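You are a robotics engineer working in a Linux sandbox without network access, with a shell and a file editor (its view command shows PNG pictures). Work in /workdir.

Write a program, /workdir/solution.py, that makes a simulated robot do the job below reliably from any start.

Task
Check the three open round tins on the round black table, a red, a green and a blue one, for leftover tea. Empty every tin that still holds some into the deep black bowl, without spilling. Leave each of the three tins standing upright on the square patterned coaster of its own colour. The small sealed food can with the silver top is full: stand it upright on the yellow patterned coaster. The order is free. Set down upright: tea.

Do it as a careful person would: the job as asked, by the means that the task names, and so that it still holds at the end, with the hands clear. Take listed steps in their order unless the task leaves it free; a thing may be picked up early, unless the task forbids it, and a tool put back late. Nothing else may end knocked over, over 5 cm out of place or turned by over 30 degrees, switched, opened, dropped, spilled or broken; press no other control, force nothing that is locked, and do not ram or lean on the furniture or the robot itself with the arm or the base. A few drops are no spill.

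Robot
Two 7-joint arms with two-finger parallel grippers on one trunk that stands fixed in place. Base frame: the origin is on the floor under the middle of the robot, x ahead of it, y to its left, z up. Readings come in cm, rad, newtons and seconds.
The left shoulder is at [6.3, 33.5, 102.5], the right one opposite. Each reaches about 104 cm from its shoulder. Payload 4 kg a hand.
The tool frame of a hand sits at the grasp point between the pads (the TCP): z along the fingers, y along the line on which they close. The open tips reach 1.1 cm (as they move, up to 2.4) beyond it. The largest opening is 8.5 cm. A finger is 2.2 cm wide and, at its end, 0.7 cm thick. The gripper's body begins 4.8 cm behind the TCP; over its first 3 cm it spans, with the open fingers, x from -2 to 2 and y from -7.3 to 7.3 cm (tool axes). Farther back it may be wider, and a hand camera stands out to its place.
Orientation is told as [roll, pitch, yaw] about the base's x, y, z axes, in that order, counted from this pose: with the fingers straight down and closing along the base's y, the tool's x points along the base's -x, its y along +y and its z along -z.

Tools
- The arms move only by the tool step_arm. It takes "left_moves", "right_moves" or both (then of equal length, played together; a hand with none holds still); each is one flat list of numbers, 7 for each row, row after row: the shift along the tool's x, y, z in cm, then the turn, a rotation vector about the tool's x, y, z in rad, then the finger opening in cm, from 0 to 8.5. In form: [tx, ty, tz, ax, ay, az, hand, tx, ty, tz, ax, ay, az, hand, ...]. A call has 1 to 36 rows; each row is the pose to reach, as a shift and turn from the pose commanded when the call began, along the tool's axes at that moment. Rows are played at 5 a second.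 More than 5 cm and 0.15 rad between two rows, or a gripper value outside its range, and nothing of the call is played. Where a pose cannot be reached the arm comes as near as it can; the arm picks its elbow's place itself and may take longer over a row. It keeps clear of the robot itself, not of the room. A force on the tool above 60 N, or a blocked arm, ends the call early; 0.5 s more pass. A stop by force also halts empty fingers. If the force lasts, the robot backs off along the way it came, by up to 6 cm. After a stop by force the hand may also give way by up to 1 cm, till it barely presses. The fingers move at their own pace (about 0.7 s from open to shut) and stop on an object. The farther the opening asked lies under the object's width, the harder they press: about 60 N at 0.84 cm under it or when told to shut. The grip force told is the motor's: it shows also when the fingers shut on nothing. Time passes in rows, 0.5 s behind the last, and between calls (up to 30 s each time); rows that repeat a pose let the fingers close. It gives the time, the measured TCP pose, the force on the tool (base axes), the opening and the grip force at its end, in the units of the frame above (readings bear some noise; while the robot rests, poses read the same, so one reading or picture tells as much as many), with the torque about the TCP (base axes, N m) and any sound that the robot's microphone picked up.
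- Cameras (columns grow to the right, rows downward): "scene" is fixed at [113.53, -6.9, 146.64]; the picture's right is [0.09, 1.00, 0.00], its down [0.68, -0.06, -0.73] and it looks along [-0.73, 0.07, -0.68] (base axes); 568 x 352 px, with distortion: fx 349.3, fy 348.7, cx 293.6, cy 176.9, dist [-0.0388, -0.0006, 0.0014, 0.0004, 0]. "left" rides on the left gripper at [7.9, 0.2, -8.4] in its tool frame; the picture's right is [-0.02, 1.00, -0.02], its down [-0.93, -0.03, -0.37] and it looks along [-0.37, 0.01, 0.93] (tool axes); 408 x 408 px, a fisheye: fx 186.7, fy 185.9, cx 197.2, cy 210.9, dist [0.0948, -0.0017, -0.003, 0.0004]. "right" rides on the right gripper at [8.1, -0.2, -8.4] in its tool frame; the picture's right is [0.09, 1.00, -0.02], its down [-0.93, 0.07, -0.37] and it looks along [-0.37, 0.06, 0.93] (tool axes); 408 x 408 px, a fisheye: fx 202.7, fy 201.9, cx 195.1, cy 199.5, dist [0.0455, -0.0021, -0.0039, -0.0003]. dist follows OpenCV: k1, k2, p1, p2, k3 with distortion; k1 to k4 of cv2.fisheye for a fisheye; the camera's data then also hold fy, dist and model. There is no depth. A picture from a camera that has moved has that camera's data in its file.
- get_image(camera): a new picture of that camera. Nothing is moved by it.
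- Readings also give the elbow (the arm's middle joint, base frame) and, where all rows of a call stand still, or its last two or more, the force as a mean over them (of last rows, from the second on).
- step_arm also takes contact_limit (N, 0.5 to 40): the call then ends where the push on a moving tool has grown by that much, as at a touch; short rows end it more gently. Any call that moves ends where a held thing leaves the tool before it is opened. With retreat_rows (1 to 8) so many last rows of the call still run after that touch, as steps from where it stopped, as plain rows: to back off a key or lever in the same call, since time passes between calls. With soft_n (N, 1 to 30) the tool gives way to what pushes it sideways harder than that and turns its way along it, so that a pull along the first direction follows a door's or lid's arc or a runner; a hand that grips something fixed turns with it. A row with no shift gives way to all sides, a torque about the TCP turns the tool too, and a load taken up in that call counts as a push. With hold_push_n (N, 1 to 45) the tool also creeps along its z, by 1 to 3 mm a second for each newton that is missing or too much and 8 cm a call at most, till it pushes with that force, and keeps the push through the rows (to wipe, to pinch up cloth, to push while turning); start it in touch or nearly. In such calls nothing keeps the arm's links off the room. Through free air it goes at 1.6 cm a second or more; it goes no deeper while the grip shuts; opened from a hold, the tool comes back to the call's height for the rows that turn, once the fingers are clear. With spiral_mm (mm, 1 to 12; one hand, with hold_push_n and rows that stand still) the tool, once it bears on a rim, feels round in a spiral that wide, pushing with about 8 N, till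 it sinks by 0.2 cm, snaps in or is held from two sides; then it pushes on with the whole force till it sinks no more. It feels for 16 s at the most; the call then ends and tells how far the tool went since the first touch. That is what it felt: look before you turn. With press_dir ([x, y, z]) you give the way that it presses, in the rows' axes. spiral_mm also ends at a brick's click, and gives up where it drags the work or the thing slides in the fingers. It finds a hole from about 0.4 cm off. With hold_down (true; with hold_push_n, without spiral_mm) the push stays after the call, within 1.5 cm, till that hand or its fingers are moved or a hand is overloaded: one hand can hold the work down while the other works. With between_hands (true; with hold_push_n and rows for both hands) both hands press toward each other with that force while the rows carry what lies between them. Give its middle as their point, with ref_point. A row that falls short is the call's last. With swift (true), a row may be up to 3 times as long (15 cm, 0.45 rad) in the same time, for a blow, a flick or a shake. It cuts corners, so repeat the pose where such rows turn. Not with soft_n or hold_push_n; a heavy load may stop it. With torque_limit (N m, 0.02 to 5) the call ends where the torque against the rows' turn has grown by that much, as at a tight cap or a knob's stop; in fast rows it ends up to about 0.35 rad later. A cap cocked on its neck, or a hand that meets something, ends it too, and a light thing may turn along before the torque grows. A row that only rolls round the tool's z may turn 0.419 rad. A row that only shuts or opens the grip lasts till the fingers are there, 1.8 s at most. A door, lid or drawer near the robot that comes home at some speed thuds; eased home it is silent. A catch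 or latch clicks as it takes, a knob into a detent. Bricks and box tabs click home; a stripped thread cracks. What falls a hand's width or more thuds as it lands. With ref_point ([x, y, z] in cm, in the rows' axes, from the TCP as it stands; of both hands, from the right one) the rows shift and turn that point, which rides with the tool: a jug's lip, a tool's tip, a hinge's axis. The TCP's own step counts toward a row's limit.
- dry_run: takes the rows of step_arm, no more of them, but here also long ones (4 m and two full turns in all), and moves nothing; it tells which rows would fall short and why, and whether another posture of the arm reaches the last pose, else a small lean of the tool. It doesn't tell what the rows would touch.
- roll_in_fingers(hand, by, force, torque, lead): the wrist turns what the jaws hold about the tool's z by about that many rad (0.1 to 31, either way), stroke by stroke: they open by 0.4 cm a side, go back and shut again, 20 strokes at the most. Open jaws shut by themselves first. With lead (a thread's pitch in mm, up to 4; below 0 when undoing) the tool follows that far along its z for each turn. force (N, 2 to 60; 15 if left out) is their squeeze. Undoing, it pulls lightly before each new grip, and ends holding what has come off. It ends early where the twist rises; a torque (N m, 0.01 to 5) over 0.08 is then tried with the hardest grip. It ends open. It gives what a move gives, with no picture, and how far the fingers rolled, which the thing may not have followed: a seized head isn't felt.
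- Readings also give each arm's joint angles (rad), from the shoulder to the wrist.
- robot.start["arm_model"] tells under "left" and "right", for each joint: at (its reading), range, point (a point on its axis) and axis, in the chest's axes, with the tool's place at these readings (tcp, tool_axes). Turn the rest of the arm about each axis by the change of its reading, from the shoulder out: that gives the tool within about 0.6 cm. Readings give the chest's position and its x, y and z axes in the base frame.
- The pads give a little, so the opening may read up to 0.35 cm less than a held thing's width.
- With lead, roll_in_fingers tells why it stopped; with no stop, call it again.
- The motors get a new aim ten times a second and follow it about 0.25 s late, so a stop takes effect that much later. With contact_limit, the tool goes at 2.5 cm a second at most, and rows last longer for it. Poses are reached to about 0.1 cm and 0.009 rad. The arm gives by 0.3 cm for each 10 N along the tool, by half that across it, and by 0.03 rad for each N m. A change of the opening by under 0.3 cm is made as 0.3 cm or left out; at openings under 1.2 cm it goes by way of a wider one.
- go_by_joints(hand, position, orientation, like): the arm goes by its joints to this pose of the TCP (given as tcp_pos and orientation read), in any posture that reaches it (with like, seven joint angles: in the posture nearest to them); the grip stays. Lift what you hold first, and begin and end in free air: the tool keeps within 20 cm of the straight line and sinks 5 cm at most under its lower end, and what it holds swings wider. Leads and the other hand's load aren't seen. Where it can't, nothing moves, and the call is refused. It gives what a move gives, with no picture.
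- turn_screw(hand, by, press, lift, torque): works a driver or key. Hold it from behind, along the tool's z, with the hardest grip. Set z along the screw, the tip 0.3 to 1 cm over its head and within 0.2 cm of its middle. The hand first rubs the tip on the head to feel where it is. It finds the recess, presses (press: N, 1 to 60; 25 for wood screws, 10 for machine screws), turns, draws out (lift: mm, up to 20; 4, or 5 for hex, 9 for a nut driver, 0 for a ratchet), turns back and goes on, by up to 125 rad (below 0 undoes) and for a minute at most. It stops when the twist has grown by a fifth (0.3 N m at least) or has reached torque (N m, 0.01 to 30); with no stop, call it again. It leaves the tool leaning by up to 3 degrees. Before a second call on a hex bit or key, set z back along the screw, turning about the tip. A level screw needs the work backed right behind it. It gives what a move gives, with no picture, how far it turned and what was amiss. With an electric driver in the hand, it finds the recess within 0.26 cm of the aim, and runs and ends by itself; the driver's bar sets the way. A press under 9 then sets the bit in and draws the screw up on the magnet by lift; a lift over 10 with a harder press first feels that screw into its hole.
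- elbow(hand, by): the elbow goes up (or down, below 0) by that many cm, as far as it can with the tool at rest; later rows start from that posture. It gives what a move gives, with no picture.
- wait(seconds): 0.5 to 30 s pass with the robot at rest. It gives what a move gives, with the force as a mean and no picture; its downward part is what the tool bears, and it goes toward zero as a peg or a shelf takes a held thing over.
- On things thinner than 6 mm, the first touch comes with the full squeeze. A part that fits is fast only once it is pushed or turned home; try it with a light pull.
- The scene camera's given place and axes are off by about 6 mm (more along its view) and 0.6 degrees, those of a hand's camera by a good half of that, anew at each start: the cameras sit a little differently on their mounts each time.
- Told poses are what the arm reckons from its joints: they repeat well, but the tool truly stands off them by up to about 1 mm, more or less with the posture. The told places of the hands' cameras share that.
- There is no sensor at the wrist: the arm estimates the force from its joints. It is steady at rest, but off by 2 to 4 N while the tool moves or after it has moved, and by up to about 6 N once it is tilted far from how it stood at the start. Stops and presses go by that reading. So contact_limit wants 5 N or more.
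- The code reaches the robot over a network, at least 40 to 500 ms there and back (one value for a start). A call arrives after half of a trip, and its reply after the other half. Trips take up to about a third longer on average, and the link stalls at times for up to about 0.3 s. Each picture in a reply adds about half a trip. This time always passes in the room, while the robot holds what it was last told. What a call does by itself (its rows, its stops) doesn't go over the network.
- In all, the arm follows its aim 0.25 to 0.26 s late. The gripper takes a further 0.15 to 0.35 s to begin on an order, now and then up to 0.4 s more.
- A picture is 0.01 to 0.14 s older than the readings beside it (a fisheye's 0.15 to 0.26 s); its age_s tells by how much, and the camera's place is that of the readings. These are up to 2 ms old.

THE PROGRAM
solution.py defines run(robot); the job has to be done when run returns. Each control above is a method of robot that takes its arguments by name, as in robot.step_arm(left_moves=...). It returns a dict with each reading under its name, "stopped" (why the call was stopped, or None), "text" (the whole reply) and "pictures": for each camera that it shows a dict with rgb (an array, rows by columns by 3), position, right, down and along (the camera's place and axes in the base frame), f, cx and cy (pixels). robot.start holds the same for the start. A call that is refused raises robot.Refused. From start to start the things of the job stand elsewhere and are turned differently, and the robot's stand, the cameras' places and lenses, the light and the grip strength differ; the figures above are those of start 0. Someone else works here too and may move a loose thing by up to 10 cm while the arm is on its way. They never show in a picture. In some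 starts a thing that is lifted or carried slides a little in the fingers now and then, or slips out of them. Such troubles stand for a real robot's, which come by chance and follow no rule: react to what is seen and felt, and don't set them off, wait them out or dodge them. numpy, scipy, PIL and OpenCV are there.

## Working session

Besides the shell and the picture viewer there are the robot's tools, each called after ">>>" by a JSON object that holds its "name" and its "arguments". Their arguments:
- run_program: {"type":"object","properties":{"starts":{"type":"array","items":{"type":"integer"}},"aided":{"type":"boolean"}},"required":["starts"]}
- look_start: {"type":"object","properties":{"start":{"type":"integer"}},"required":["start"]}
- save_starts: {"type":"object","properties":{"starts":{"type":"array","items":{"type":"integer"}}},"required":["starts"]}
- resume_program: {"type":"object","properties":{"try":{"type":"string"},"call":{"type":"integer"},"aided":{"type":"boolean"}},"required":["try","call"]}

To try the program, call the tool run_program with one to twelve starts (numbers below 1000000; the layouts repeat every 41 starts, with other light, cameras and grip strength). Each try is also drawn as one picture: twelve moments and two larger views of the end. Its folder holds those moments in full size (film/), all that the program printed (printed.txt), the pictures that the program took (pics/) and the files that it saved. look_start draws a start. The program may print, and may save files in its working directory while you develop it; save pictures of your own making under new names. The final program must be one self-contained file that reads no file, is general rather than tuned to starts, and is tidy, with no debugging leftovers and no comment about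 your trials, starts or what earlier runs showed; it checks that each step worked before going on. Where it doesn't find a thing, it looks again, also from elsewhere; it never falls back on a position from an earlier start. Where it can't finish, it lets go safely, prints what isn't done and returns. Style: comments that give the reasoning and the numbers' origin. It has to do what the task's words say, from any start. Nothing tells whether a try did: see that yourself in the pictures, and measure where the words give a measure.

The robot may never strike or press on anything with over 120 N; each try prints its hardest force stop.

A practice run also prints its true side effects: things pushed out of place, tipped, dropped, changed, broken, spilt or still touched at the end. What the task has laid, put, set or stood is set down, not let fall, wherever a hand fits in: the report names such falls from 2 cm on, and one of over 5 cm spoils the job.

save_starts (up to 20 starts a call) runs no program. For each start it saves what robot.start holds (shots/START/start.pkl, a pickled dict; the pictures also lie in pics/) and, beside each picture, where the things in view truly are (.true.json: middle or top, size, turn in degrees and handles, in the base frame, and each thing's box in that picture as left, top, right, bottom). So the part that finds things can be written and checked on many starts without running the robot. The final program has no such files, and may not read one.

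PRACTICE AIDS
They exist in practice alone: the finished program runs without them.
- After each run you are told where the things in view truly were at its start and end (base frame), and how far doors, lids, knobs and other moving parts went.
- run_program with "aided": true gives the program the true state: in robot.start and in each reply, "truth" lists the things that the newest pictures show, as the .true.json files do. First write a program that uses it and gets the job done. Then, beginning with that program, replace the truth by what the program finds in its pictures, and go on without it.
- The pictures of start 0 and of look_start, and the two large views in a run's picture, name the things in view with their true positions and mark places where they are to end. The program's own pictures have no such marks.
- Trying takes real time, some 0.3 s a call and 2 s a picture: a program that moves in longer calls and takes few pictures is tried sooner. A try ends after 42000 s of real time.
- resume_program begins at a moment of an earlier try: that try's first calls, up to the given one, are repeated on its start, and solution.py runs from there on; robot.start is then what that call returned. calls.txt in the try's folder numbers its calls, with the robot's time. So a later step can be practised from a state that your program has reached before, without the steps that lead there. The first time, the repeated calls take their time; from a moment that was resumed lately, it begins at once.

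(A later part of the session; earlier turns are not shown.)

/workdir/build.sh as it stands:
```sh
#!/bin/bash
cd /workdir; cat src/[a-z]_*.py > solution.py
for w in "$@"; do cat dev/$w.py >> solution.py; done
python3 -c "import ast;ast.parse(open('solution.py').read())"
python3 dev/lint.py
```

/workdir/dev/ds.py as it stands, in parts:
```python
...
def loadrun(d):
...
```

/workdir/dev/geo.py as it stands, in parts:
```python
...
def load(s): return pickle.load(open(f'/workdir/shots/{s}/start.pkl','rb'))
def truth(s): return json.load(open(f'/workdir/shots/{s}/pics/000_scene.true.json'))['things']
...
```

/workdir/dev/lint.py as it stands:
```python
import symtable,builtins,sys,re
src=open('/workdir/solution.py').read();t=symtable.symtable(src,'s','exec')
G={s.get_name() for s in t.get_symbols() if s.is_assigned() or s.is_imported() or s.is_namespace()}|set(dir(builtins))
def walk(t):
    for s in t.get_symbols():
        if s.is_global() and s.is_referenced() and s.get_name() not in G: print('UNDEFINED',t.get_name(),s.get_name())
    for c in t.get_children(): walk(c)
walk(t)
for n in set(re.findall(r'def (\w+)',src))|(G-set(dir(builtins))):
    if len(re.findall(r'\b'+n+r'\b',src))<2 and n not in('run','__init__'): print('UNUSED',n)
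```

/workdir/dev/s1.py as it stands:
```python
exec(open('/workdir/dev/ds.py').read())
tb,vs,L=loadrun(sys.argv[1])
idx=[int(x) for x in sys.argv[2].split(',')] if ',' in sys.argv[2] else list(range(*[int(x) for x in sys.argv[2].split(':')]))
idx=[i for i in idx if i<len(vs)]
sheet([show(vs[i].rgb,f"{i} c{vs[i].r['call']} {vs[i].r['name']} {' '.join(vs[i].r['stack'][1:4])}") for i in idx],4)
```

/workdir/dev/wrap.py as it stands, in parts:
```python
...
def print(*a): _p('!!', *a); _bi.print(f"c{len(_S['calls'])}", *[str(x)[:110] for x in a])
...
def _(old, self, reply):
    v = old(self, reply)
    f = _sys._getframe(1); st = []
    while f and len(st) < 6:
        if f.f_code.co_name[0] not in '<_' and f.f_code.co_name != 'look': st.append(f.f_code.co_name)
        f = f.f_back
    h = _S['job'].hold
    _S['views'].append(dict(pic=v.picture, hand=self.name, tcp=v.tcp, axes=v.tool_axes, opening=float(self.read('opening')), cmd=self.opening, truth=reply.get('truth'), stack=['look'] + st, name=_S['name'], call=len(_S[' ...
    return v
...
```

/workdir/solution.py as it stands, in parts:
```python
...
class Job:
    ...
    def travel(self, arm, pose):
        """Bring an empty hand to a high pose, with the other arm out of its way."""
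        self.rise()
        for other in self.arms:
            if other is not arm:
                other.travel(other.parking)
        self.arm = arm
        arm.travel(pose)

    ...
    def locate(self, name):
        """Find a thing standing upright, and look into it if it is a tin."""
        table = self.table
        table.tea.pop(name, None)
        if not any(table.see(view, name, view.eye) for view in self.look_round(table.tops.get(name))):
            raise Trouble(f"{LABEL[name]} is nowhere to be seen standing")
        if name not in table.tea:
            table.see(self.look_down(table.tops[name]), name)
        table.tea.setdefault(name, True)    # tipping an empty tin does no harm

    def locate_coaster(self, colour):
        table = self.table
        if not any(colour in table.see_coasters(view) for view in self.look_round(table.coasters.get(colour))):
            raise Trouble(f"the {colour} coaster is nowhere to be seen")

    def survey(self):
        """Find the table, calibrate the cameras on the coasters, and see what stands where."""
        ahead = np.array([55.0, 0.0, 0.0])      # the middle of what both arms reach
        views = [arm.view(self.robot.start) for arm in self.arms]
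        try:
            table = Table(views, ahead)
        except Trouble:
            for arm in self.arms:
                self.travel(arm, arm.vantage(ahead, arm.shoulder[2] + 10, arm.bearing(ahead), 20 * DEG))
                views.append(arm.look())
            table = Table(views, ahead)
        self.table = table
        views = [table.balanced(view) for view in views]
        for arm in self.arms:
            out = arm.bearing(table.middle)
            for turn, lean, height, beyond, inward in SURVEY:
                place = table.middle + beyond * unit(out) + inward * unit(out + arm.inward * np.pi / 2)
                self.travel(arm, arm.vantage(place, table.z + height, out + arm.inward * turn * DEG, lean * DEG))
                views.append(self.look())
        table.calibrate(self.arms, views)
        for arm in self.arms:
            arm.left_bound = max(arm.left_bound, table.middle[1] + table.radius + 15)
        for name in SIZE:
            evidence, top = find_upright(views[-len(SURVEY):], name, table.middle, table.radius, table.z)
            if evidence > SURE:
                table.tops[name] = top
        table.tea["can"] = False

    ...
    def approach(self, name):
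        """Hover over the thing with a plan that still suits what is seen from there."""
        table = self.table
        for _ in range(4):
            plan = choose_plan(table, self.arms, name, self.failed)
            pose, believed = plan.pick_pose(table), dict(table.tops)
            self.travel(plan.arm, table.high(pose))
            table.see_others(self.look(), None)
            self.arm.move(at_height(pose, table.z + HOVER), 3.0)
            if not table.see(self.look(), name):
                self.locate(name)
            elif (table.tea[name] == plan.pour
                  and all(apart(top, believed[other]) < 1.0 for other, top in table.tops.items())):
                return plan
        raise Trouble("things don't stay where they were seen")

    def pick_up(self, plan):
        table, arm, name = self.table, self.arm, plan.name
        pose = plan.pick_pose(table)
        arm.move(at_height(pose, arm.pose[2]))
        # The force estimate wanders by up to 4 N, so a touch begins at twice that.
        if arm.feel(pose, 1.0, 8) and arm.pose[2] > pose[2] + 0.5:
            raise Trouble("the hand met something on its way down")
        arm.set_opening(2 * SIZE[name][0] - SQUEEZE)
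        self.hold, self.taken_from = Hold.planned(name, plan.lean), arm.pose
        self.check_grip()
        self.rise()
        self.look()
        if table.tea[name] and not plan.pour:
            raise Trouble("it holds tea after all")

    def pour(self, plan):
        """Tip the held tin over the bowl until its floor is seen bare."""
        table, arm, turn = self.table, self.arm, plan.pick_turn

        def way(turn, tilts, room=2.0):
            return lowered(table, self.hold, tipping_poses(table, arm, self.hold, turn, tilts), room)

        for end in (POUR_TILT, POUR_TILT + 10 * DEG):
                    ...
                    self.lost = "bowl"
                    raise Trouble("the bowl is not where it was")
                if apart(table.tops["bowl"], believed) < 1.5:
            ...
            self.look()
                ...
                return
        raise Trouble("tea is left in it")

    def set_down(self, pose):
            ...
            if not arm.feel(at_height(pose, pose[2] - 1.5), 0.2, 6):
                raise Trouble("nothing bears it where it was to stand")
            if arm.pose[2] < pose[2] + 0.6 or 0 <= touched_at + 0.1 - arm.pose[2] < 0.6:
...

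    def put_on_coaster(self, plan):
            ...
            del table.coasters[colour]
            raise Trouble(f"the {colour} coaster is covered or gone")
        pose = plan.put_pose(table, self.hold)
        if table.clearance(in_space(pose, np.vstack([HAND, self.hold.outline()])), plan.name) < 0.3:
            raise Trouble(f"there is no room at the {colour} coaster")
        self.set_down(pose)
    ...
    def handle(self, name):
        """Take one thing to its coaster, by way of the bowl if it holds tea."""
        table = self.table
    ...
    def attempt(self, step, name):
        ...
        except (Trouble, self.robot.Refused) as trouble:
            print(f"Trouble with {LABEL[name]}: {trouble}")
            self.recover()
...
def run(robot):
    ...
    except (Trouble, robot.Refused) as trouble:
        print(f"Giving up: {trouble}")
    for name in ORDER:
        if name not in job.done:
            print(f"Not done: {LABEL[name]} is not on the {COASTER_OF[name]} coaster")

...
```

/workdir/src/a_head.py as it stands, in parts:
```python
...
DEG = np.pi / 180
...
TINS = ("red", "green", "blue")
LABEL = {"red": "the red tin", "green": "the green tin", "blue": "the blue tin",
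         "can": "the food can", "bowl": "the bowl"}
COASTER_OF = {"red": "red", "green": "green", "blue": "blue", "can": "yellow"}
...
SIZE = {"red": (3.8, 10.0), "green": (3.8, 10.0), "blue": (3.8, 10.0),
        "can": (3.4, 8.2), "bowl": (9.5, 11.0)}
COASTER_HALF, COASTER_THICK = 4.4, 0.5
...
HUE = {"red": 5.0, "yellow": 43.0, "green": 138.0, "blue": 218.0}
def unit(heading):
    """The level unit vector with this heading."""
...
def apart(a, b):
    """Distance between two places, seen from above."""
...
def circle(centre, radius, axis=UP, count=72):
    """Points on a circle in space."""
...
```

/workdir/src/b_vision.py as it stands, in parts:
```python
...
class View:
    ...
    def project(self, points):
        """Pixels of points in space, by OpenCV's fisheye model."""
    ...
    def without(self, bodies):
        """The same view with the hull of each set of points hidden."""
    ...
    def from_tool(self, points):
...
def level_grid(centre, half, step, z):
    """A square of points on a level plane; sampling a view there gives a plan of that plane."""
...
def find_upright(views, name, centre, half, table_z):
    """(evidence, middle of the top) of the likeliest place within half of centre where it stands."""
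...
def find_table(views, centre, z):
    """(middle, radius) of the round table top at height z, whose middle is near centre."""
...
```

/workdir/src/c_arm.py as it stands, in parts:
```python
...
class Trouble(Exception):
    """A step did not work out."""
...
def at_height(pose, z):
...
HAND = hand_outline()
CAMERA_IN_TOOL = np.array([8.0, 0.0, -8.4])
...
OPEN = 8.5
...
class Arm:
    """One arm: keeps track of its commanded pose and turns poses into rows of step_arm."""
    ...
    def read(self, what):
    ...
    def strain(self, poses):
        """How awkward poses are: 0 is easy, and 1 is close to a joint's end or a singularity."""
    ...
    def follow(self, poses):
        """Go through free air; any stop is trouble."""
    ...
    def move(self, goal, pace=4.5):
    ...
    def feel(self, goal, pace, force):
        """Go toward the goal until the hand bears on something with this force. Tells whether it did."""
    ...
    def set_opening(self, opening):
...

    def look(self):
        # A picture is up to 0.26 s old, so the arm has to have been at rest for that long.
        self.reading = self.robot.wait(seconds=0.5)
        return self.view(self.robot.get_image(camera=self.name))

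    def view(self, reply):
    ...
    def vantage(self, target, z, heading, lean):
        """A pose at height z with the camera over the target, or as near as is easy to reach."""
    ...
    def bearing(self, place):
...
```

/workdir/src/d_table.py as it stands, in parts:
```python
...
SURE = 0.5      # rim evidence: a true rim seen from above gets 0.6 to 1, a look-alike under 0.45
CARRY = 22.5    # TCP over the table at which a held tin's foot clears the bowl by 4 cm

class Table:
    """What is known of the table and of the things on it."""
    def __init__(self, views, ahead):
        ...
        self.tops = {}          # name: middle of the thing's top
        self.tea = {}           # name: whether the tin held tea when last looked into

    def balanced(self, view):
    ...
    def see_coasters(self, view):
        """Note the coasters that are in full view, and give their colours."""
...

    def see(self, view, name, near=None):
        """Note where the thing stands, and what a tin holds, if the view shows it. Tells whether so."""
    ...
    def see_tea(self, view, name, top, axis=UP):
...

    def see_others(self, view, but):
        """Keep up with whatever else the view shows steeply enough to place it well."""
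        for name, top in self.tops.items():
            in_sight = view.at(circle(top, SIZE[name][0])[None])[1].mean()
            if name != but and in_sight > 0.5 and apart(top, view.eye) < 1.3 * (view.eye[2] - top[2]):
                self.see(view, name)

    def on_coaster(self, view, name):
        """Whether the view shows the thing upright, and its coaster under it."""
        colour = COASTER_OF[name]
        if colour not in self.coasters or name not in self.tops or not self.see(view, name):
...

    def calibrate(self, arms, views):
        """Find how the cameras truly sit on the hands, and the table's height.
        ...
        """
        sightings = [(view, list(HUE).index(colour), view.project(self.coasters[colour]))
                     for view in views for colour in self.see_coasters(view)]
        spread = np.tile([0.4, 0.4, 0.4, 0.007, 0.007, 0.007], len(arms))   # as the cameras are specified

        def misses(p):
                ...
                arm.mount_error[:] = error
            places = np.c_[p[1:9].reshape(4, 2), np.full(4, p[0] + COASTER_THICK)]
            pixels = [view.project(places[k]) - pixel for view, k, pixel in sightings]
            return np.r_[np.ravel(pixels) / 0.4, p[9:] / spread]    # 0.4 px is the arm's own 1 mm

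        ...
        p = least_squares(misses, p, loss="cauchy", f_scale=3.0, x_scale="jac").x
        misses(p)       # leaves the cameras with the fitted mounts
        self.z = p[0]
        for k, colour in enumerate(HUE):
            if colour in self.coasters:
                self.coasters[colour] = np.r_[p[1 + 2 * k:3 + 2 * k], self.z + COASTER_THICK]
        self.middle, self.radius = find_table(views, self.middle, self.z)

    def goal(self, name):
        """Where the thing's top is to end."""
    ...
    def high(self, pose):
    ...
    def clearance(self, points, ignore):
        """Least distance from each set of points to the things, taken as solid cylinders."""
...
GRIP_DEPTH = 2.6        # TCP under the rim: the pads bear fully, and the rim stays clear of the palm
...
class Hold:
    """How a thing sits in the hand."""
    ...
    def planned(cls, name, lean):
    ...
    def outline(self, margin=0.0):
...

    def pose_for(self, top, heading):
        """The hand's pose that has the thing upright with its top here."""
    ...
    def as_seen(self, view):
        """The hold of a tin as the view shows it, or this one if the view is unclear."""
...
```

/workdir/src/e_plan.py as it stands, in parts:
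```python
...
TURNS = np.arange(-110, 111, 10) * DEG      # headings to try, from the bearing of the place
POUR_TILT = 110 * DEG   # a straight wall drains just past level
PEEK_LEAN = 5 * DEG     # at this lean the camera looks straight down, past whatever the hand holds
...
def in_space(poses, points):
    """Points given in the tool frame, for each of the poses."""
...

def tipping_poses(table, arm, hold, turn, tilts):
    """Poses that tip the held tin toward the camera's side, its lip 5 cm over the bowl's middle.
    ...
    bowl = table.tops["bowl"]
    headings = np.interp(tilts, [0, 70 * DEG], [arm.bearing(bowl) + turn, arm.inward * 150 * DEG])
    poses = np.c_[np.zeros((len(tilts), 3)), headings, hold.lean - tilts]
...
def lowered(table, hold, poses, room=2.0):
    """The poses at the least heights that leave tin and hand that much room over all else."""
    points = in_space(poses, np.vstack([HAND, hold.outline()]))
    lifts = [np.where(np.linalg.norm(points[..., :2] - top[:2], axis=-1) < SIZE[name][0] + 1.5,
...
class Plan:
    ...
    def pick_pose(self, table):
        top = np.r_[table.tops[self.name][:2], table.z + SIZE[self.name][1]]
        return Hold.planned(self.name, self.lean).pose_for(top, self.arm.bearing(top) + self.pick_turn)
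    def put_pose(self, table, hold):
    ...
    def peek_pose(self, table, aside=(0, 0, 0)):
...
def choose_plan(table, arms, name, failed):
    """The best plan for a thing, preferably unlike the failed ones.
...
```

```bash
cd /workdir && cat > dev/t10.py <<'E'
exec(open('/workdir/dev/ds.py').read())
import os
o=[];S=set()
for s in sorted(int(x) for x in os.listdir('/workdir/shots')):
    d=load(s);T=truth(s);b=[t for t in T if t['name']=='deep bowl'][0]
    S|={(t['name'],tuple(sorted(t['size']))) for t in T}
    rb=types.SimpleNamespace(start=d);vs=[Arm(rb,h).view(d) for h in('left','right')]
    tb=Table(vs,np.array([55.,0,0]));n=[len(tb.see_coasters(tb.balanced(v))) for v in vs]
    o.append(f"{s}: dz {tb.z-b['foot_top_z'][0]:.1f} off {apart(tb.middle,b['centre']):.0f} r {tb.radius} n{n}")
print(' | '.join(o));print(S)
E
python3 dev/t10.py; grep -l "see can NOT" runs/008_*/debug.txt; python3 dev/s1.py runs/008_start42 7,8,9,11,15,16,17,18
```

```text
0: dz -0.1 off 4 r 28.0 n[4, 2] | 1: dz -0.1 off 2 r 28.0 n[3, 1] | 2: dz 2.2 off 4 r 27.0 n[2, 1] | 3: dz 2.0 off 5 r 27.5 n[2, 2] | 4: dz 0.9 off 3 r 27.0 n[2, 2] | 5: dz 0.0 off 6 r 27.5 n[3, 1] | 6: dz 0.8 off 6 r 27.0 n[2, 2] | 7: dz 0.1 off 2 r 27.5 n[2, 2] | 8: dz -0.6 off 6 r 28.0 n[3, 2] | 9: dz 0.2 off 4 r 27.5 n[2, 1] | 10: dz 1.9 off 2 r 27.0 n[3, 3] | 11: dz 0.8 off 2 r 27.0 n[3, 1] | 12: dz 0.5 off 2 r 27.5 n[3, 2] | 13: dz 1.0 off 3 r 27.0 n[2, 2] | 14: dz 0.0 off 6 r 27.5 n[2, 2] | 15: dz 0.7 off 2 r 27.5 n[2, 3] | 16: dz -0.3 off 4 r 28.0 n[3, 2] | 17: dz 0.7 off 4 r 27.5 n[2, 1] | 18: dz -1.3 off 4 r 28.0 n[2, 1] | 19: dz 0.4 off 2 r 27.5 n[3, 1] | 82: dz -0.1 off 5 r 27.5 n[3, 2] | 83: dz -0.1 off 2 r 28.0 n[2, 2] | 84: dz -0.3 off 3 r 28.0 n[2, 2] | 85: dz -0.5 off 5 r 28.0 n[2, 2] | 86: dz 0.9 off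 4 r 27.5 n[2, 2] | 87: dz 0.0 off 5 r 28.0 n[2, 2] | 88: dz 0.8 off 5 r 27.5 n[3, 2] | 89: dz 0.1 off 2 r 27.5 n[3, 2] | 90: dz 1.9 off 4 r 27.5 n[2, 2] | 91: dz 0.2 off 4 r 27.5 n[2, 2] | 92: dz 1.9 off 3 r 27.0 n[3, 2] | 93: dz 0.8 off 2 r 27.0 n[3, 1] | 94: dz 0.5 off 2 r 27.5 n[3, 2] | 95: dz 1.0 off 3 r 27.5 n[2, 1] | 96: dz 0.0 off 6 r 28.0 n[2, 2] | 97: dz 0.7 off 2 r 27.5 n[2, 3] | 98: dz -0.3 off 3 r 28.0 n[3, 2] | 99: dz 0.7 off 4 r 27.5 n[2, 2] | 100: dz 1.2 off 3 r 27.5 n[2, 1] | 101: dz 0.4 off 2 r 27.5 n[2, 2]
{('can of vegetables', (6.8, 6.8, 8.2)), ('black tea caddy', (7.6, 7.6, 10.0)), ('green tea caddy', (7.6, 7.6, 10.0)), ('carpet-pattern coaster', (0.5, 8.8, 8.8)), ('thyme tea caddy', (7.6, 7.6, 10.0)), ('deep bowl', (11.0, 18.5, 19.0))}
runs/008_start42/debug.txt
```

View /workdir/view/m.png

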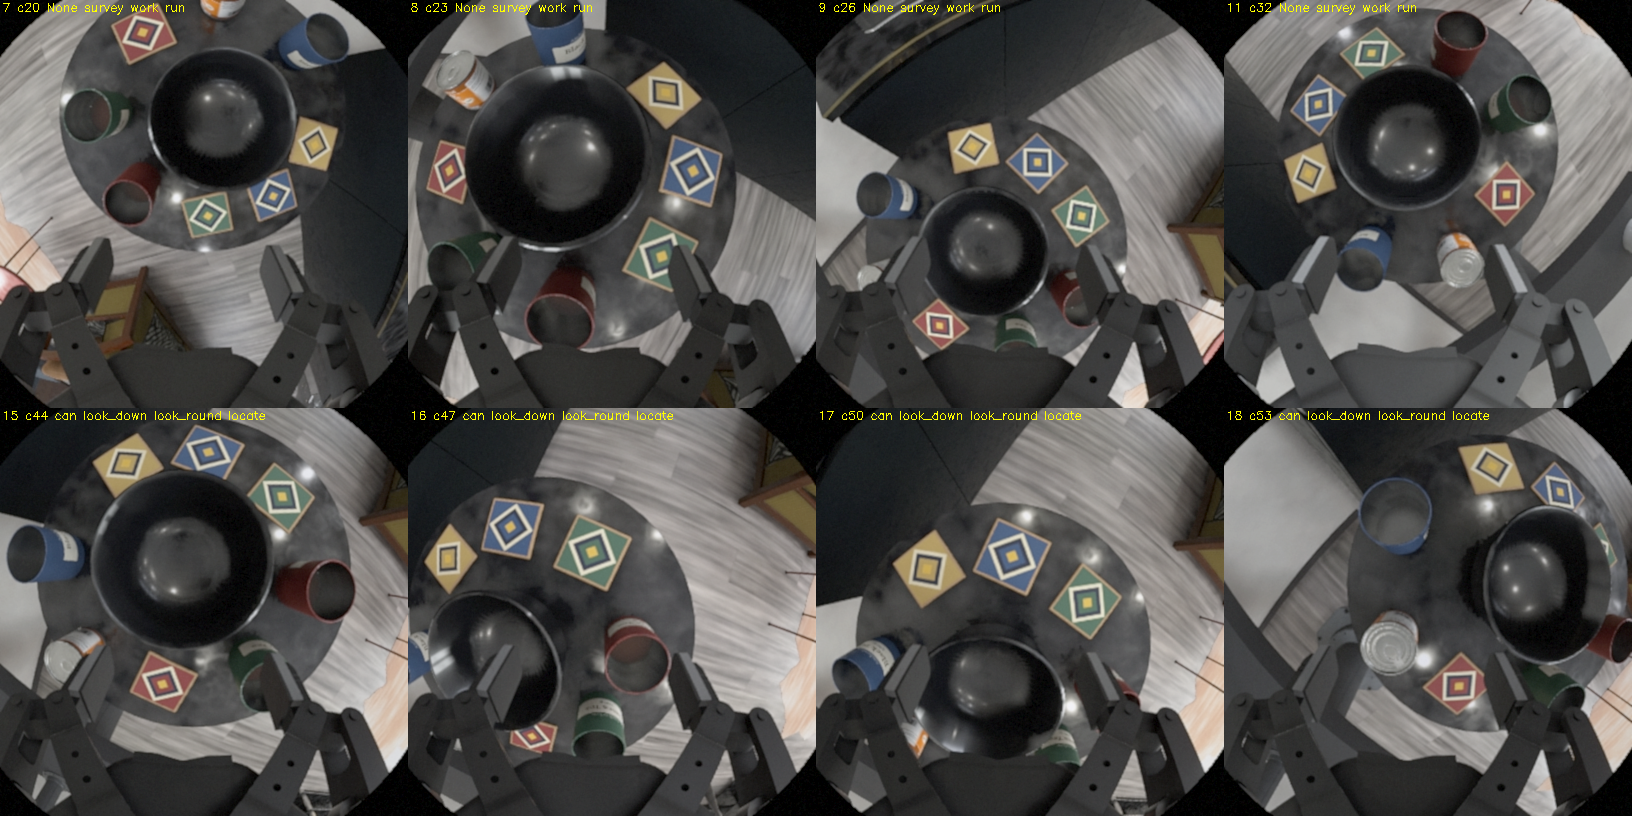

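```bash
cd /workdir && cat > dev/t11.py <<'E'
exec(open('/workdir/dev/ds.py').read())
R={}
for d in sys.argv[1:]:
    tb,vs,L=loadrun(d)
    tops={}
    for v in vs[2:12]: tops.update(v.top)
    tb.coaster_turns={}
    R.setdefault(('sight','min/arm'),[]).append((min(sum(len(tb.see_coasters(v)) for v in vs[:12] if v.r['hand']==h) for h in('left','right')),0,d[5:],0))
    for n in SIZE:
        for key,V in(('last5',vs[7:12]),('all10',vs[2:12])):
            e,p=find_upright(V,n,tb.middle,tb.radius,tb.z);R.setdefault((key,n),[]).append((e,apart(p,tops[n]),d[5:],0))
    for k,v in enumerate(vs):
        n=v.r['name'];st=v.r['stack']
        if 'pour' in st and v.r['hold'] and v.r['hold']['lean']-v.r['pose'][4]>.2:
            v=v.without([v.from_tool(Hold(**{a:b for a,b in v.r['hold'].items() if a!='mark'}).outline(.2))]);n='bowl'
        elif v.r['cmd']<8 or not n or n not in v.top or apart(v.eye,v.top[n])>12: continue
        e,p=find_upright([v],n,v.top[n],14,tb.z)
        R.setdefault(('hover' if v.tcp[2]<tb.z+16 else 'high',n),[]).append((e,apart(p,v.top[n]),d[5:],k))
for k,A in sorted(R.items()):
    B=np.array([a[:2] for a in A]);print(k,len(A),np.percentile(B[:,0],[0,10,50]),'err',np.percentile(B[:,1],[50,90,100]),min(A)[2:])
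E
python3 dev/t11.py runs/00[578]_* runs/004_start2
```

```text
('all10', 'blue') 16 [0.85 0.87 0.91] err [0.09 0.18 0.23] ('005_start18', 0)
('all10', 'bowl') 16 [0.78 0.79 0.81] err [0.07 0.14 0.17] ('005_start18', 0)
('all10', 'can') 16 [0.68 0.7  0.72] err [0.12 0.23 0.24] ('007_start5', 0)
('all10', 'green') 16 [0.84 0.85 0.89] err [0.12 0.17 0.19] ('005_start16', 0)
('all10', 'red') 16 [0.9  0.93 0.95] err [0.11 0.17 0.19] ('008_start17', 0)
('high', 'blue') 34 [0.2  0.84 0.98] err [0.15 0.42 0.48] ('008_start42', 28)
('high', 'bowl') 14 [0.7  0.74 0.85] err [0.22 0.39 0.46] ('007_start5', 35)
('high', 'can') 30 [0.71 0.79 0.89] err [0.13 0.2  0.23] ('008_start42', 23)
('high', 'green') 29 [0.51 0.79 0.97] err [0.16 0.27 0.37] ('008_start17', 31)
('high', 'red') 29 [0.79 0.9  0.97] err [0.21 0.31 0.32] ('008_start9', 38)
('hover', 'blue') 14 [0.93 0.93 0.99] err [0.11 0.25 0.26] ('008_start17', 21)
('hover', 'can') 15 [0.76 0.85 0.93] err [0.13 0.22 0.26] ('008_start42', 20)
('hover', 'green') 12 [0.94 0.97 1.  ] err [0.18 0.22 0.25] ('005_start11', 29)
('hover', 'red') 10 [0.93 0.99 1.  ] err [0.17 0.21 0.3 ] ('008_start17', 33)
('last5', 'blue') 16 [0.83 0.87 0.9 ] err [0.11 0.21 0.26] ('005_start18', 0)
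('last5', 'bowl') 16 [0.74 0.77 0.82] err [0.11 0.21 0.24] ('008_start17', 0)
('last5', 'can') 16 [0.   0.56 0.73] err [ 0.14  0.22 21.59] ('008_start42', 0)
('last5', 'green') 16 [0.8  0.84 0.89] err [0.12 0.17 0.2 ] ('005_start16', 0)
('last5', 'red') 16 [0.92 0.96 0.98] err [0.14 0.17 0.2 ] ('005_start9', 0)
('sight', 'min/arm') 16 [11. 12. 14.] err [0. 0. 0.] ('004_start2', 0)
```

```bash
cd /workdir && cat > src/f_job.py <<'E'
# ------------------------------------------------------------------------------- the job

ORDER = ("can", "blue", "green", "red")
HOVER = 14.0        # TCP over the table for the last look: the open fingers clear the bowl by 1 cm
SQUEEZE = 1.2       # under the nominal width: the full grip, even if the thing is 5 % slimmer
# Views for the calibration, which needs the hand turned and leant in many ways:
# (turn from the bearing in degrees, lean in degrees, height, cm beyond the middle, cm inward).
SURVEY = ((130, 0, 30, 0, 0), (80, 25, 20, 6, -4), (20, 30, 30, 8, 0), (-30, 5, 20, -4, 0),
          (-75, 15, 28, 0, 4))
SPARE_SURVEY = ((-50, 25, 24, 10, 8), (0, 10, 24, -10, 0), (50, 10, 34, 4, -8))


class Job:
    """The steps of the job. One arm works at a time, while the other one is parked."""

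    def __init__(self, robot):
        self.robot = robot
        self.arms = [Arm(robot, "left"), Arm(robot, "right")]
        self.arm = self.arms[0]
        self.table = None
        self.hold = None            # what the working hand holds
        self.taken_from = None      # the pose at which that was gripped
        self.unsure = set(TINS)     # things that need a look from straight above
        self.failed = []            # plans that did not work out
        self.done = set()

    # ------------------------------------------------------------------- looking

    def rise(self):
        if self.table and self.arm.pose[2] < self.table.z + (CARRY if self.hold else CARRY - 3):
            self.arm.move(self.table.high(self.arm.pose), 2.0 if self.hold else 3.0)

    def travel(self, arm, pose):
        """Bring an empty hand to a high pose, with the other arm out of its way."""
        self.rise()
        for other in self.arms:
            if other is not arm:
                other.travel(other.parking)
        self.arm = arm
        arm.travel(pose)

    def look(self):
        """A view from where the hand is. What it holds is checked, then left out of the view."""
        view = self.table.balanced(self.arm.look())
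        if not self.hold:
            return view
        if not self.arm.grips():
            raise Trouble("it has left the fingers")
        if self.hold.name in TINS:
            hold = self.hold = self.hold.as_seen(view)
            if abs(self.arm.pose[4] - hold.lean) < 10 * DEG:    # in a tipped tin, tea hides in a corner
                self.table.see_tea(view, hold.name, view.from_tool(hold.top), view.tool_axes @ hold.axis)
        return view.without([view.from_tool(self.hold.outline(0.2))])

    def look_down(self, place):
        """A view from over a place, by the working arm unless the other one gets clearly nearer."""
        def miss(choice):
            arm, pose = choice
            return round(apart(in_space(pose, CAMERA_IN_TOOL)[0], place)) + 2 * (arm is not self.arm)

        self.travel(*min(((arm, arm.vantage(place, self.table.z + CARRY, arm.bearing(place), lean * DEG))
                          for arm in self.arms for lean in (15, 25, 35)), key=miss))
        return self.look()

    def look_round(self, near):
        """Views from over a place, if one is given, and then from over all parts of the table."""
        table = self.table
        places = [table.middle, *circle(table.middle, 0.62 * table.radius, count=7)]
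        if near is not None:
            places = [near, *sorted(places, key=lambda place: apart(place, near))]
        return (self.look_down(place) for place in places)

    def locate(self, name):
        """Find a thing standing upright, and look into it if it is a tin."""
        table = self.table
        table.tea.pop(name, None)
        if not any(table.see(view, name, view.eye) for view in self.look_round(table.tops.get(name))):
            raise Trouble(f"{LABEL[name]} is nowhere to be seen standing")
        if name not in table.tea:
            table.see(self.look_down(table.tops[name]), name)
        table.tea.setdefault(name, True)    # in doubt, tipping an empty tin does no harm
        self.unsure.discard(name)

    def locate_coaster(self, colour):
        views = self.look_round(None)
        if not any(colour in self.table.see_coasters(view) for view in views):
            raise Trouble(f"the {colour} coaster is nowhere to be seen")

    def first_views(self):
        """Get a first idea of the table, from where the hands are or else from over the work."""
        ahead = np.array([55.0, 0.0, 0.0])      # the middle of what both arms reach
        views = [arm.view(self.robot.start) for arm in self.arms]
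        try:
            self.table = Table(views, ahead)
        except Trouble:
            for arm in self.arms:
                self.travel(arm, arm.vantage(ahead, arm.shoulder[2] + 10, arm.bearing(ahead), 20 * DEG))
                views.append(arm.look())
            self.table = Table(views, ahead)
        return [self.table.balanced(view) for view in views]

    def survey(self):
        """Find the table, calibrate the cameras on the coasters, and see what stands where."""
        first, views = self.first_views(), []
        table = self.table
        sightings = [sighting for view in first for sighting in table.sightings(view)]
        for arm in self.arms:
            out, enough = arm.bearing(table.middle), len(sightings) + 8
            for k, (turn, lean, height, beyond, inward) in enumerate(SURVEY + SPARE_SURVEY):
                if k >= len(SURVEY) and len(sightings) >= enough:
                    break
                place = table.middle + beyond * unit(out) + inward * unit(out + arm.inward * 90 * DEG)
                heading = out + arm.inward * turn * DEG
                self.travel(arm, arm.vantage(place, table.z + height, heading, lean * DEG))
                views.append(self.look())
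                sightings += table.sightings(views[-1])
        table.calibrate(self.arms, sightings)
        table.see_all(views)
        for arm in self.arms:       # an elbow may pass over what stands next to the table, no farther
            arm.left_bound = max(arm.left_bound, table.middle[1] + table.radius + 15)
        self.unsure |= set(SIZE) - set(table.tops)

    def confirm(self, name):
        """Check that the thing stands on its coaster, and that it is empty if it is a tin."""
        table = self.table
        top = table.tops[name]
        # From straight above a tin hides its coaster, so look from a little nearer the robot.
        views = (self.look_down(top - 8 * unit(np.arctan2(top[1], top[0]) + side * DEG)) for side in (40, -40))
        if not any(table.on_coaster(view, name) for view in views):
            raise Trouble("it is not seen standing on its coaster")
        if table.tea[name]:
            raise Trouble("tea is left in it")

    # ------------------------------------------------------------------- handling

    def approach(self, name):
        """Hover over the thing, with a plan that still suits what is seen from there."""
        table = self.table
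        for _ in range(4):
            plan = choose_plan(table, self.arms, name, self.failed)
            pose, believed = plan.pick_pose(table), dict(table.tops)
            self.travel(plan.arm, table.high(pose))
            table.see_moves(self.look())
            self.arm.move(at_height(pose, table.z + HOVER), 3.0)
            view = self.look()
            table.see_moves(view, but=name)
            if not table.see(view, name):
                self.locate(name)
            elif (table.tea[name] == plan.pour
                  and all(apart(top, believed[other]) < 1.0 for other, top in table.tops.items())):
                return plan
        raise Trouble("things don't stay where they were seen")

    def check_hold(self):
        """A tin that has slid halfway off the pads has to be gripped afresh."""
        hold = self.hold
        if hold.top @ hold.axis < GRIP_DEPTH - 1.5 or abs(hold.top @ hold.ahead) > 1.2:
            raise Trouble("it sits too far out in the fingers")

    def pick_up(self, plan):
        table, arm, name = self.table, self.arm, plan.name
        pose = plan.pick_pose(table)
        arm.move(at_height(pose, arm.pose[2]))
        # The force estimate wanders by up to 4 N, so a touch begins at twice that.
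        if arm.feel(pose, 1.0, 8) and arm.pose[2] > pose[2] + 0.5:
            raise Trouble("the hand met something on its way down")
        arm.set_opening(2 * SIZE[name][0] - SQUEEZE)
        if not arm.grips():
            raise Trouble("the fingers closed on nothing")
        self.hold, self.taken_from = Hold.planned(name, plan.lean), arm.pose
        self.rise()
        self.look()
        self.check_hold()
        if table.tea[name] and not plan.pour:
            raise Trouble("it holds tea after all")

    def tipping(self, turn, tilts, room=2.0):
        poses = tipping_poses(self.table, self.arm, self.hold, turn, tilts)
        return lowered(self.table, self.hold, poses, room)

    def bring_over_bowl(self, turn):
        """Hold the tin over the bowl, tipped just enough for the camera to see the bowl past it."""
        table, arm = self.table, self.arm
        for _ in range(3):
            believed = table.tops["bowl"]
            poses = self.tipping(turn, np.linspace(0, LOOK_TILT, 11), 4.0)
            arm.move(poses[0], 2.0)
            arm.follow(poses)
            if not table.see(self.look(), "bowl"):
                break
            if apart(table.tops["bowl"], believed) < MOVED:
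                return
        raise Trouble("the bowl is not where it was")

    def pour(self, plan):
        """Tip the held tin over the bowl until its floor is seen bare."""
        arm = self.arm
        for turn, end in ((plan.pick_turn, POUR_TILT), (plan.put_turn, POUR_TILT + 10 * DEG)):
            self.bring_over_bowl(turn)
            self.check_hold()
            # At 10 degrees a second or less the tea doesn't slosh, and its stream stays thin.
            tilts = np.r_[np.arange(LOOK_TILT, FLOW_TILT, 2 * DEG), np.linspace(FLOW_TILT, end, 26)]
            poses = self.tipping(turn, tilts)
            arm.move(poses[0], 1.0)
            arm.follow(poses)
            arm.rest(2.0)
            # The way back leaves more room, in case the tin has slid meanwhile.
            tilts = np.r_[np.arange(end, FLOW_TILT, -5 * DEG), np.linspace(FLOW_TILT, 0, 36)]
            arm.follow(self.tipping(plan.put_turn, tilts, np.interp(tilts, [FLOW_TILT, end], [4.0, 2.0])))
            self.look()
            if not self.table.tea[plan.name]:
                return
        raise Trouble("tea is left in it")

    def set_down(self, pose):
        """Lower the held thing toward this pose until it stands, let go, and draw back."""
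        arm = self.arm
        if apart(arm.pose, pose) > 1.5 or arm.pose[2] > pose[2] + 8:
            self.rise()
            arm.move(self.table.high(pose), 2.5)
        # The pads cover 4 cm of it, so it can't have slid by more. That much goes by feel, at 1 cm/s.
        arm.move(at_height(pose, min(arm.pose[2], pose[2] + 4)), 2.0)
        touched_at = np.inf
        for _ in range(10):
            if not arm.feel(at_height(pose, pose[2] - 2), 0.2, 6):
                raise Trouble("nothing bears it where it was to stand")
            # An early touch counts only once it has come twice at the same height.
            if arm.pose[2] < pose[2] + 0.6 or arm.pose[2] > touched_at - 0.4:
                break
            touched_at = arm.pose[2]
        self.let_go()

    def let_go(self):
        if self.hold:
            self.table.tops[self.hold.name] = self.table.standing(self.hold.name, self.arm.pose)
            self.hold = None
        if self.arm.opening != OPEN:
            self.arm.set_opening(OPEN)
        self.rise()

    def put_on_coaster(self, plan):
        table, colour = self.table, COASTER_OF[plan.name]
        for aside in (np.zeros(3), *circle(np.zeros(3), 8.0, count=4)):
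            self.arm.move(plan.peek_pose(table, aside), 2.5)
            view = self.look()
            table.see_moves(view, but=plan.name)
            if colour in table.see_coasters(view):
                break
        else:
            del table.coasters[colour]
            raise Trouble(f"the {colour} coaster is covered or gone")
        pose = plan.put_pose(table, self.hold)
        if table.clearance(in_space(pose, self.hold.with_hand()), plan.name) < 0.3:
            raise Trouble(f"there is no room at the {colour} coaster")
        self.set_down(pose)

    def handle(self, name):
        """Take one thing to its coaster, by way of the bowl if it holds tea."""
        if COASTER_OF[name] not in self.table.coasters:
            self.locate_coaster(COASTER_OF[name])
        for thing in ("bowl", name):
            if thing in self.unsure:
                self.locate(thing)
        plan = self.approach(name)
        try:
            self.pick_up(plan)
            if plan.pour:
                self.pour(plan)
            self.put_on_coaster(plan)
        except Trouble:
            self.failed.append(plan)
            raise
        self.confirm(name)

    # ------------------------------------------------------------------- when a step fails

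    def put_back(self):
        """Stand the held thing where it was taken from, or else on a free spot nearby."""
        table, arm, hold = self.table, self.arm, self.hold
        if arm.pose[4] < PEEK_LEAN - 10 * DEG:      # caught while pouring
            arm.move(at_height(arm.pose, max(arm.pose[2], table.z + CARRY)), 1.0)
            arm.move(np.r_[arm.pose[:4], PEEK_LEAN], 1.0)
        back = hold.pose_for(table.standing(hold.name, self.taken_from), self.taken_from[3])
        for pose in [back, *free_spots(table, arm, hold)[:3]]:
            try:
                self.set_down(pose)
                return
            except Trouble:
                arm.rest(0.5)
                if not arm.grips():
                    return
        raise Trouble(f"there is nowhere to set {LABEL[hold.name]} down")

    def attempt(self, step, name):
        """Tell whether a step works. If not, the hand is left empty, open and clear of the things."""
        try:
            step(name)
            return True
        except (Trouble, self.robot.Refused) as trouble:
            print(f"Trouble with {LABEL[name]}: {trouble}")
        self.arm.rest(0.5)
        if self.hold and self.arm.grips():
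            self.put_back()
        self.let_go()
        self.unsure |= {name, "bowl"}
        return False

    def work(self):
        self.survey()
        table = self.table
        for name in [name for name in SIZE if name in self.unsure]:
            self.attempt(self.locate, name)
        # What fails is left for the next round, by when its neighbours may have made room.
        for _ in range(4):
            for name in ORDER:
                if name not in self.done and any(self.attempt(self.handle, name) for _ in range(2)):
                    self.done.add(name)
            view = self.look_down(table.middle)
            self.done = {name for name in ORDER if name in self.done
                         and (table.on_coaster(view, name) or self.attempt(self.confirm, name))}
            if len(self.done) == len(ORDER):
                break
        self.travel(self.arm, self.arm.parking)


def run(robot):
    job = Job(robot)
    try:
        job.work()
    except (Trouble, robot.Refused) as trouble:
        print(f"Giving up: {trouble}")
    for name in ORDER:
        if name not in job.done:
            full = name in TINS and (job.table is None or job.table.tea.get(name, True))
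            print(f"Not done: {LABEL[name]} is not on the {COASTER_OF[name]} coaster"
                  + (", and may still hold tea" if full else ""))
E
python3 - <<'E'
def sub(p,*pairs):
    s=open(p).read()
    for a,b in pairs:
        assert s.count(a)==1,(p,a)
        s=s.replace(a,b)
    open(p,'w').write(s)
sub('/workdir/src/c_arm.py',('''    def look(self):
        # A picture is up to 0.26 s old, so the arm has to have been at rest for that long.
        self.reading = self.robot.wait(seconds=0.5)
''','''    def grips(self):
        """Fingers that have reached the opening they were told hold nothing."""
        return self.read("opening") > self.opening + 0.3

    def rest(self, seconds):
        self.reading = self.robot.wait(seconds=seconds)

    def look(self):
        self.rest(0.5)      # a picture is up to 0.26 s old, and has to show the arm at rest
'''))
sub('/workdir/src/d_table.py',('''    def see_others(self, view, but):
        """Keep up with whatever else the view shows steeply enough to place it well."""
''','''    def see_all(self, views):
        """Note the table's edge, and each thing on whose place the views agree."""
        self.middle, self.radius = find_table(views, self.middle, self.z)
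        for name in SIZE:
            evidence, top = find_upright(views, name, self.middle, self.radius, self.z)
            if evidence > SURE:
                self.tops[name] = top

    def see_moves(self, view, but=None):
        """Keep up with things that were moved, as far as the view shows them steeply enough."""
'''),('''                self.see(view, name)

''','''                self.see(view, name)
                if apart(self.tops[name], top) < MOVED:
                    self.tops[name] = top

'''),('''CARRY = 22.5''','''MOVED = 1.5     # one slanting view places a thing within 1 cm, so beyond this it has been moved
CARRY = 22.5'''),
('''    def see(self, view, name, near''','''    def sightings(self, view):
        """(view, colour, pixel of its middle) for each coaster in full view."""
        return [(view, colour, view.project(self.coasters[colour])) for colour in self.see_coasters(view)]

    def see(self, view, name, near'''),
('def calibrate(self, arms, views)','def calibrate(self, arms, sightings)'),
('''        sightings = [(view, list(HUE).index(colour), view.project(self.coasters[colour]))
                     for view in views for colour in self.see_coasters(view)]
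''','''        if len(sightings) < 8:
            raise Trouble("too few coasters in sight to place anything by")
'''),
('''            places = np.c_[p[1:9].reshape(4, 2), np.full(4, p[0] + COASTER_THICK)]
            pixels = [view.project(places[k]) - pixel for view, k, pixel in sightings]
''','''            self.z = p[0]
            places = dict(zip(HUE, np.c_[p[1:9].reshape(4, 2), np.full(4, self.z + COASTER_THICK)]))
            self.coasters = {colour: places[colour] for colour in self.coasters}
            pixels = [view.project(places[colour]) - pixel for view, colour, pixel in sightings]
'''),
('''        misses(p)       # leaves the cameras with the fitted mounts
        self.z = p[0]
        for k, colour in enumerate(HUE):
            if colour in self.coasters:
                self.coasters[colour] = np.r_[p[1 + 2 * k:3 + 2 * k], self.z + COASTER_THICK]
        self.middle, self.radius = find_table(views, self.middle, self.z)
''','''        misses(p)       # leaves mounts, height and coasters as fitted
'''),
('''        self.tea = {}           # name: whether the tin held tea when last looked into''','''        self.tea = {"can": False}       # name: whether it held tea when last looked into'''),
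('''    def goal(self, name):''','''    def standing(self, name, place):
        """Where the thing's top is if it stands on the table under this place."""
        return np.r_[place[:2], self.z + SIZE[name][1]]

    def goal(self, name):'''),
('''    def pose_for(self, top, heading):''','''    def with_hand(self):
        return np.vstack([HAND, self.outline()])

    def pose_for(self, top, heading):'''))
sub('/workdir/src/e_plan.py',("np.vstack([HAND, hold.outline()])","hold.with_hand()"),
("np.r_[table.tops[self.name][:2], table.z + SIZE[self.name][1]]","table.standing(self.name, table.tops[self.name])"),
("np.interp(tilts, [0, 70 * DEG]","np.interp(tilts, [0, FLOW_TILT]"),
("POUR_TILT = 110","""LOOK_TILT = 20 * DEG    # a tin would have to be within 1.4 cm of full to run over at this tilt
FLOW_TILT = 70 * DEG    # where the last 2 cm of tea reach the lip
POUR_TILT = 110"""),
('''def tipping_poses''','''def free_spots(table, arm, hold):
    """Poses that stand the held thing on bare table without turning it, the nearest first."""
    spots = [spot for spot in level_grid(table.middle, table.radius, 3.0, table.z).reshape(-1, 3)
             if apart(spot, table.middle) < table.radius - hold.radius - 1
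             and all(apart(spot, middle) > 1.4 * COASTER_HALF + hold.radius for middle in table.coasters.values())]
    poses = [hold.pose_for(table.standing(hold.name, spot), arm.pose[3]) for spot in spots]
    return sorted((pose for pose in poses if arm.strain(pose) < 1
                   and table.clearance(in_space(pose, hold.with_hand()), hold.name) > 1),
                  key=lambda pose: apart(pose, arm.pose))


def tipping_poses'''))
sub('/workdir/dev/wrap.py',("'mark'","'mark'") if 0 else ("hold=h and dict(vars(h))","hold=h and dict(name=h.name, top=h.top, lean=h.lean, radius=h.radius)"))
E
./build.sh wrap
```

```text
UNUSED __getattr__
```

>>> {"name": "run_program", "arguments": {"starts": [41], "aided": true}}

```text
start 41: the program ran to its end; ended at 390 s after 252 calls; force stops 0; side effects: none; picture: runs/010_start41/film.png
truly, at the start (base frame, cm): thyme tea caddy middle [61.8, -17.9, 77.6], turned 89.0 degrees; deep bowl middle [53.1, 1.4, 78.1], turned -137.0 degrees; carpet-pattern coaster middle [65.9, 16.0, 72.8], turned 111.0 degrees; green tea caddy middle [47.8, -17.6, 77.6], turned 89.0 degrees; carpet-pattern coaster middle [72.7, -7.8, 72.8], turned 107.0 degrees; black tea caddy middle [47.4, 17.4, 77.6], turned 89.0 degrees; carpet-pattern coaster middle [73.4, 5.4, 72.8], turned 92.0 degrees; can of vegetables middle [38.1, 5.6, 76.7], turned 42.0 degrees; carpet-pattern coaster middle [37.1, -7.6, 72.8], turned 92.0 degrees
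truly, at the end (base frame, cm): thyme tea caddy middle [66.0, 15.8, 78.1], turned -159.0 degrees; deep bowl middle [53.1, 1.4, 78.1], turned -137.0 degrees; carpet-pattern coaster middle [65.9, 15.9, 72.8], turned 111.0 degrees; green tea caddy middle [73.3, -7.9, 78.1], turned 114.0 degrees; carpet-pattern coaster middle [72.7, -7.8, 72.8], turned 107.0 degrees; black tea caddy middle [73.4, 5.5, 78.1], turned 148.0 degrees; carpet-pattern coaster middle [73.4, 5.4, 72.8], turned 93.0 degrees; can of vegetables middle [37.1, -7.6, 77.2], turned 40.0 degrees; carpet-pattern coaster middle [37.1, -7.6, 72.8], turned 92.0 degrees
truly, parts that move: sink cupboard left door turns from 0 (shut) to 100 (open) degrees: 0 at the start, 0 to 0 on the way, 0 at the end
c209 Trouble with the red tin: it is not seen standing on its coaster
```

```bash
cd /workdir && python3 dev/sum.py runs/010_*; grep -A28 "PLAN green" runs/010_start41/debug.txt | cut -c1-130; python3 dev/s1.py runs/010_start41 29,30,31,36,37,38,39,40
```

```text
== runs/010_start41 c252 v47 t390 left elbow max rel 36.8 views 48
   c68 v18 t124 feel True 2.0 [ 1.5 -1.1 -1.5]
   c141 v29 t236 hold green  depth 2.10 ahead -0.13 y -0.10 lean 35.0 mark 0.86 tilt 0.2 true 5 err [-0.43  0.05 -0.09]
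   c145 v30 t240 hold green  depth 2.08 ahead -0.12 y -0.14 lean 35.0 mark 0.77 tilt 29.9 true 25 err [-0.44  0.01  0.2 ]
   c151 v30 t251 feel True 2.13 [-1.3 -0.3  0.3]
   c190 v36 t314 hold red  depth 2.27 ahead -0.08 y -0.04 lean 30.0 mark 0.97 tilt 0.0 true 7 err [-0.56  0.16 -0.15]
   c194 v37 t318 hold red  depth 2.26 ahead -0.12 y -0.06 lean 30.0 mark 0.98 tilt 24.7 true 18 err [-0.66 -0.13  0.11]
   c194 v37 t318 see green [ 0.31 -1.02 -0.45] jump 1.2 JUMP False
   c200 v37 t329 feel True 2.25 [-1.   1.8  1.3]
   c206 v38 t336 see red [ 0.18  0.18 -0.11] jump 1.2 JUMP False
   c209 v39 t338 !! Trouble with the red tin: it is not seen standing on its coaster
   c219 v42 t349 see green [ 0.05 -1.   -0.43] jump 1.2 JUMP False
   c232 v44 t363 hold red  depth 3.24 ahead 0.08 y -0.12 lean 25.0 mark 0.99 tilt 0.2 true 0 err [-0.18  0.1   0.12]
   c236 v45 t366 hold red  depth 3.25 ahead 0.12 y -0.11 lean 25.0 mark 0.98 tilt 19.9 true 20 err [-0.13  0.01  0.2 ]
   c236 v45 t366 see green [ 0.33 -1.08 -0.48] jump 1.3 JUMP False
   c242 v45 t376 feel True 2.18 [ 0.1 -0.5 -0.3]
c115 v26 t192 PLAN green True left [35. 50. 40.]
c119 v26 t197 feel False 0.0 [ 0.1 -0.2  0.8]
c124 v27 t202 hold green  depth 2.63 ahead 0.01 y -0.07 lean 35.0 mark 0.89 tilt 0.2 true 0 err [-0.12  0.09  0.01]
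c130 v28 t209 hold green  depth 2.29 ahead -0.03 y -0.08 lean 35.0 mark 0.91 tilt 19.9 true 19 err [-0.11  0.17  0.08]
c141 v29 t236 hold green  depth 2.10 ahead -0.13 y -0.10 lean 35.0 mark 0.86 tilt 0.2 true 5 err [-0.43  0.05 -0.09]
c145 v30 t240 hold green  depth 2.08 ahead -0.12 y -0.14 lean 35.0 mark 0.77 tilt 29.9 true 25 err [-0.44  0.01  0.2 ]
c151 v30 t251 feel True 2.13 [-1.3 -0.3  0.3]
c157 v31 t260 see green [ 0.07  0.17 -0.19] jump 0.5 False
c157 v31 t260 on_coaster green True
c160 v32 t265 see red [-0.24 -0.05  0.23] jump 0.1 True
c164 v33 t268 see red [0.02 0.19 0.24] jump 0.2 True
c164 v33 t268 PLAN red True left [ 30. -50.  30.]
c168 v33 t273 feel False 0.0 [-0.2  1.3  1.1]
c173 v34 t279 hold red  depth 2.75 ahead 0.04 y -0.07 lean 30.0 mark 1.00 tilt 0.2 true 0 err [0.08 0.16 0.1 ]
c179 v35 t287 hold red  depth 2.76 ahead -0.00 y -0.08 lean 30.0 mark 0.99 tilt 20.0 true 20 err [0.02 0.04 0.18]
c190 v36 t314 hold red  depth 2.27 ahead -0.08 y -0.04 lean 30.0 mark 0.97 tilt 0.0 true 7 err [-0.56  0.16 -0.15]
c194 v37 t318 hold red  depth 2.26 ahead -0.12 y -0.06 lean 30.0 mark 0.98 tilt 24.7 true 18 err [-0.66 -0.13  0.11]
c194 v37 t318 see green [ 0.31 -1.02 -0.45] jump 1.2 JUMP False
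c194 v37 t318 see blue [ 0.3  -0.41 -0.42] jump 0.6 False
c200 v37 t329 feel True 2.25 [-1.   1.8  1.3]
c206 v38 t336 see red [ 0.18  0.18 -0.11] jump 1.2 JUMP False
c206 v38 t336 on_coaster red False
c209 v39 t338 see red [ 0.32 -0.26 -0.21] jump 0.5 False
c209 v39 t338 on_coaster red False
c209 v39 t338 !! Trouble with the red tin: it is not seen standing on its coaster
c216 v41 t345 see red [ 0.01  0.17 -0.24] jump 0.5 False
c219 v42 t349 see red [-0.23  0.11 -0.2 ] jump 0.2 False
c219 v42 t349 see green [ 0.05 -1.   -0.43] jump 1.2 JUMP False
c223 v43 t352 see blue [ 0.13 -0.51 -0.36] jump 0.7 False
```

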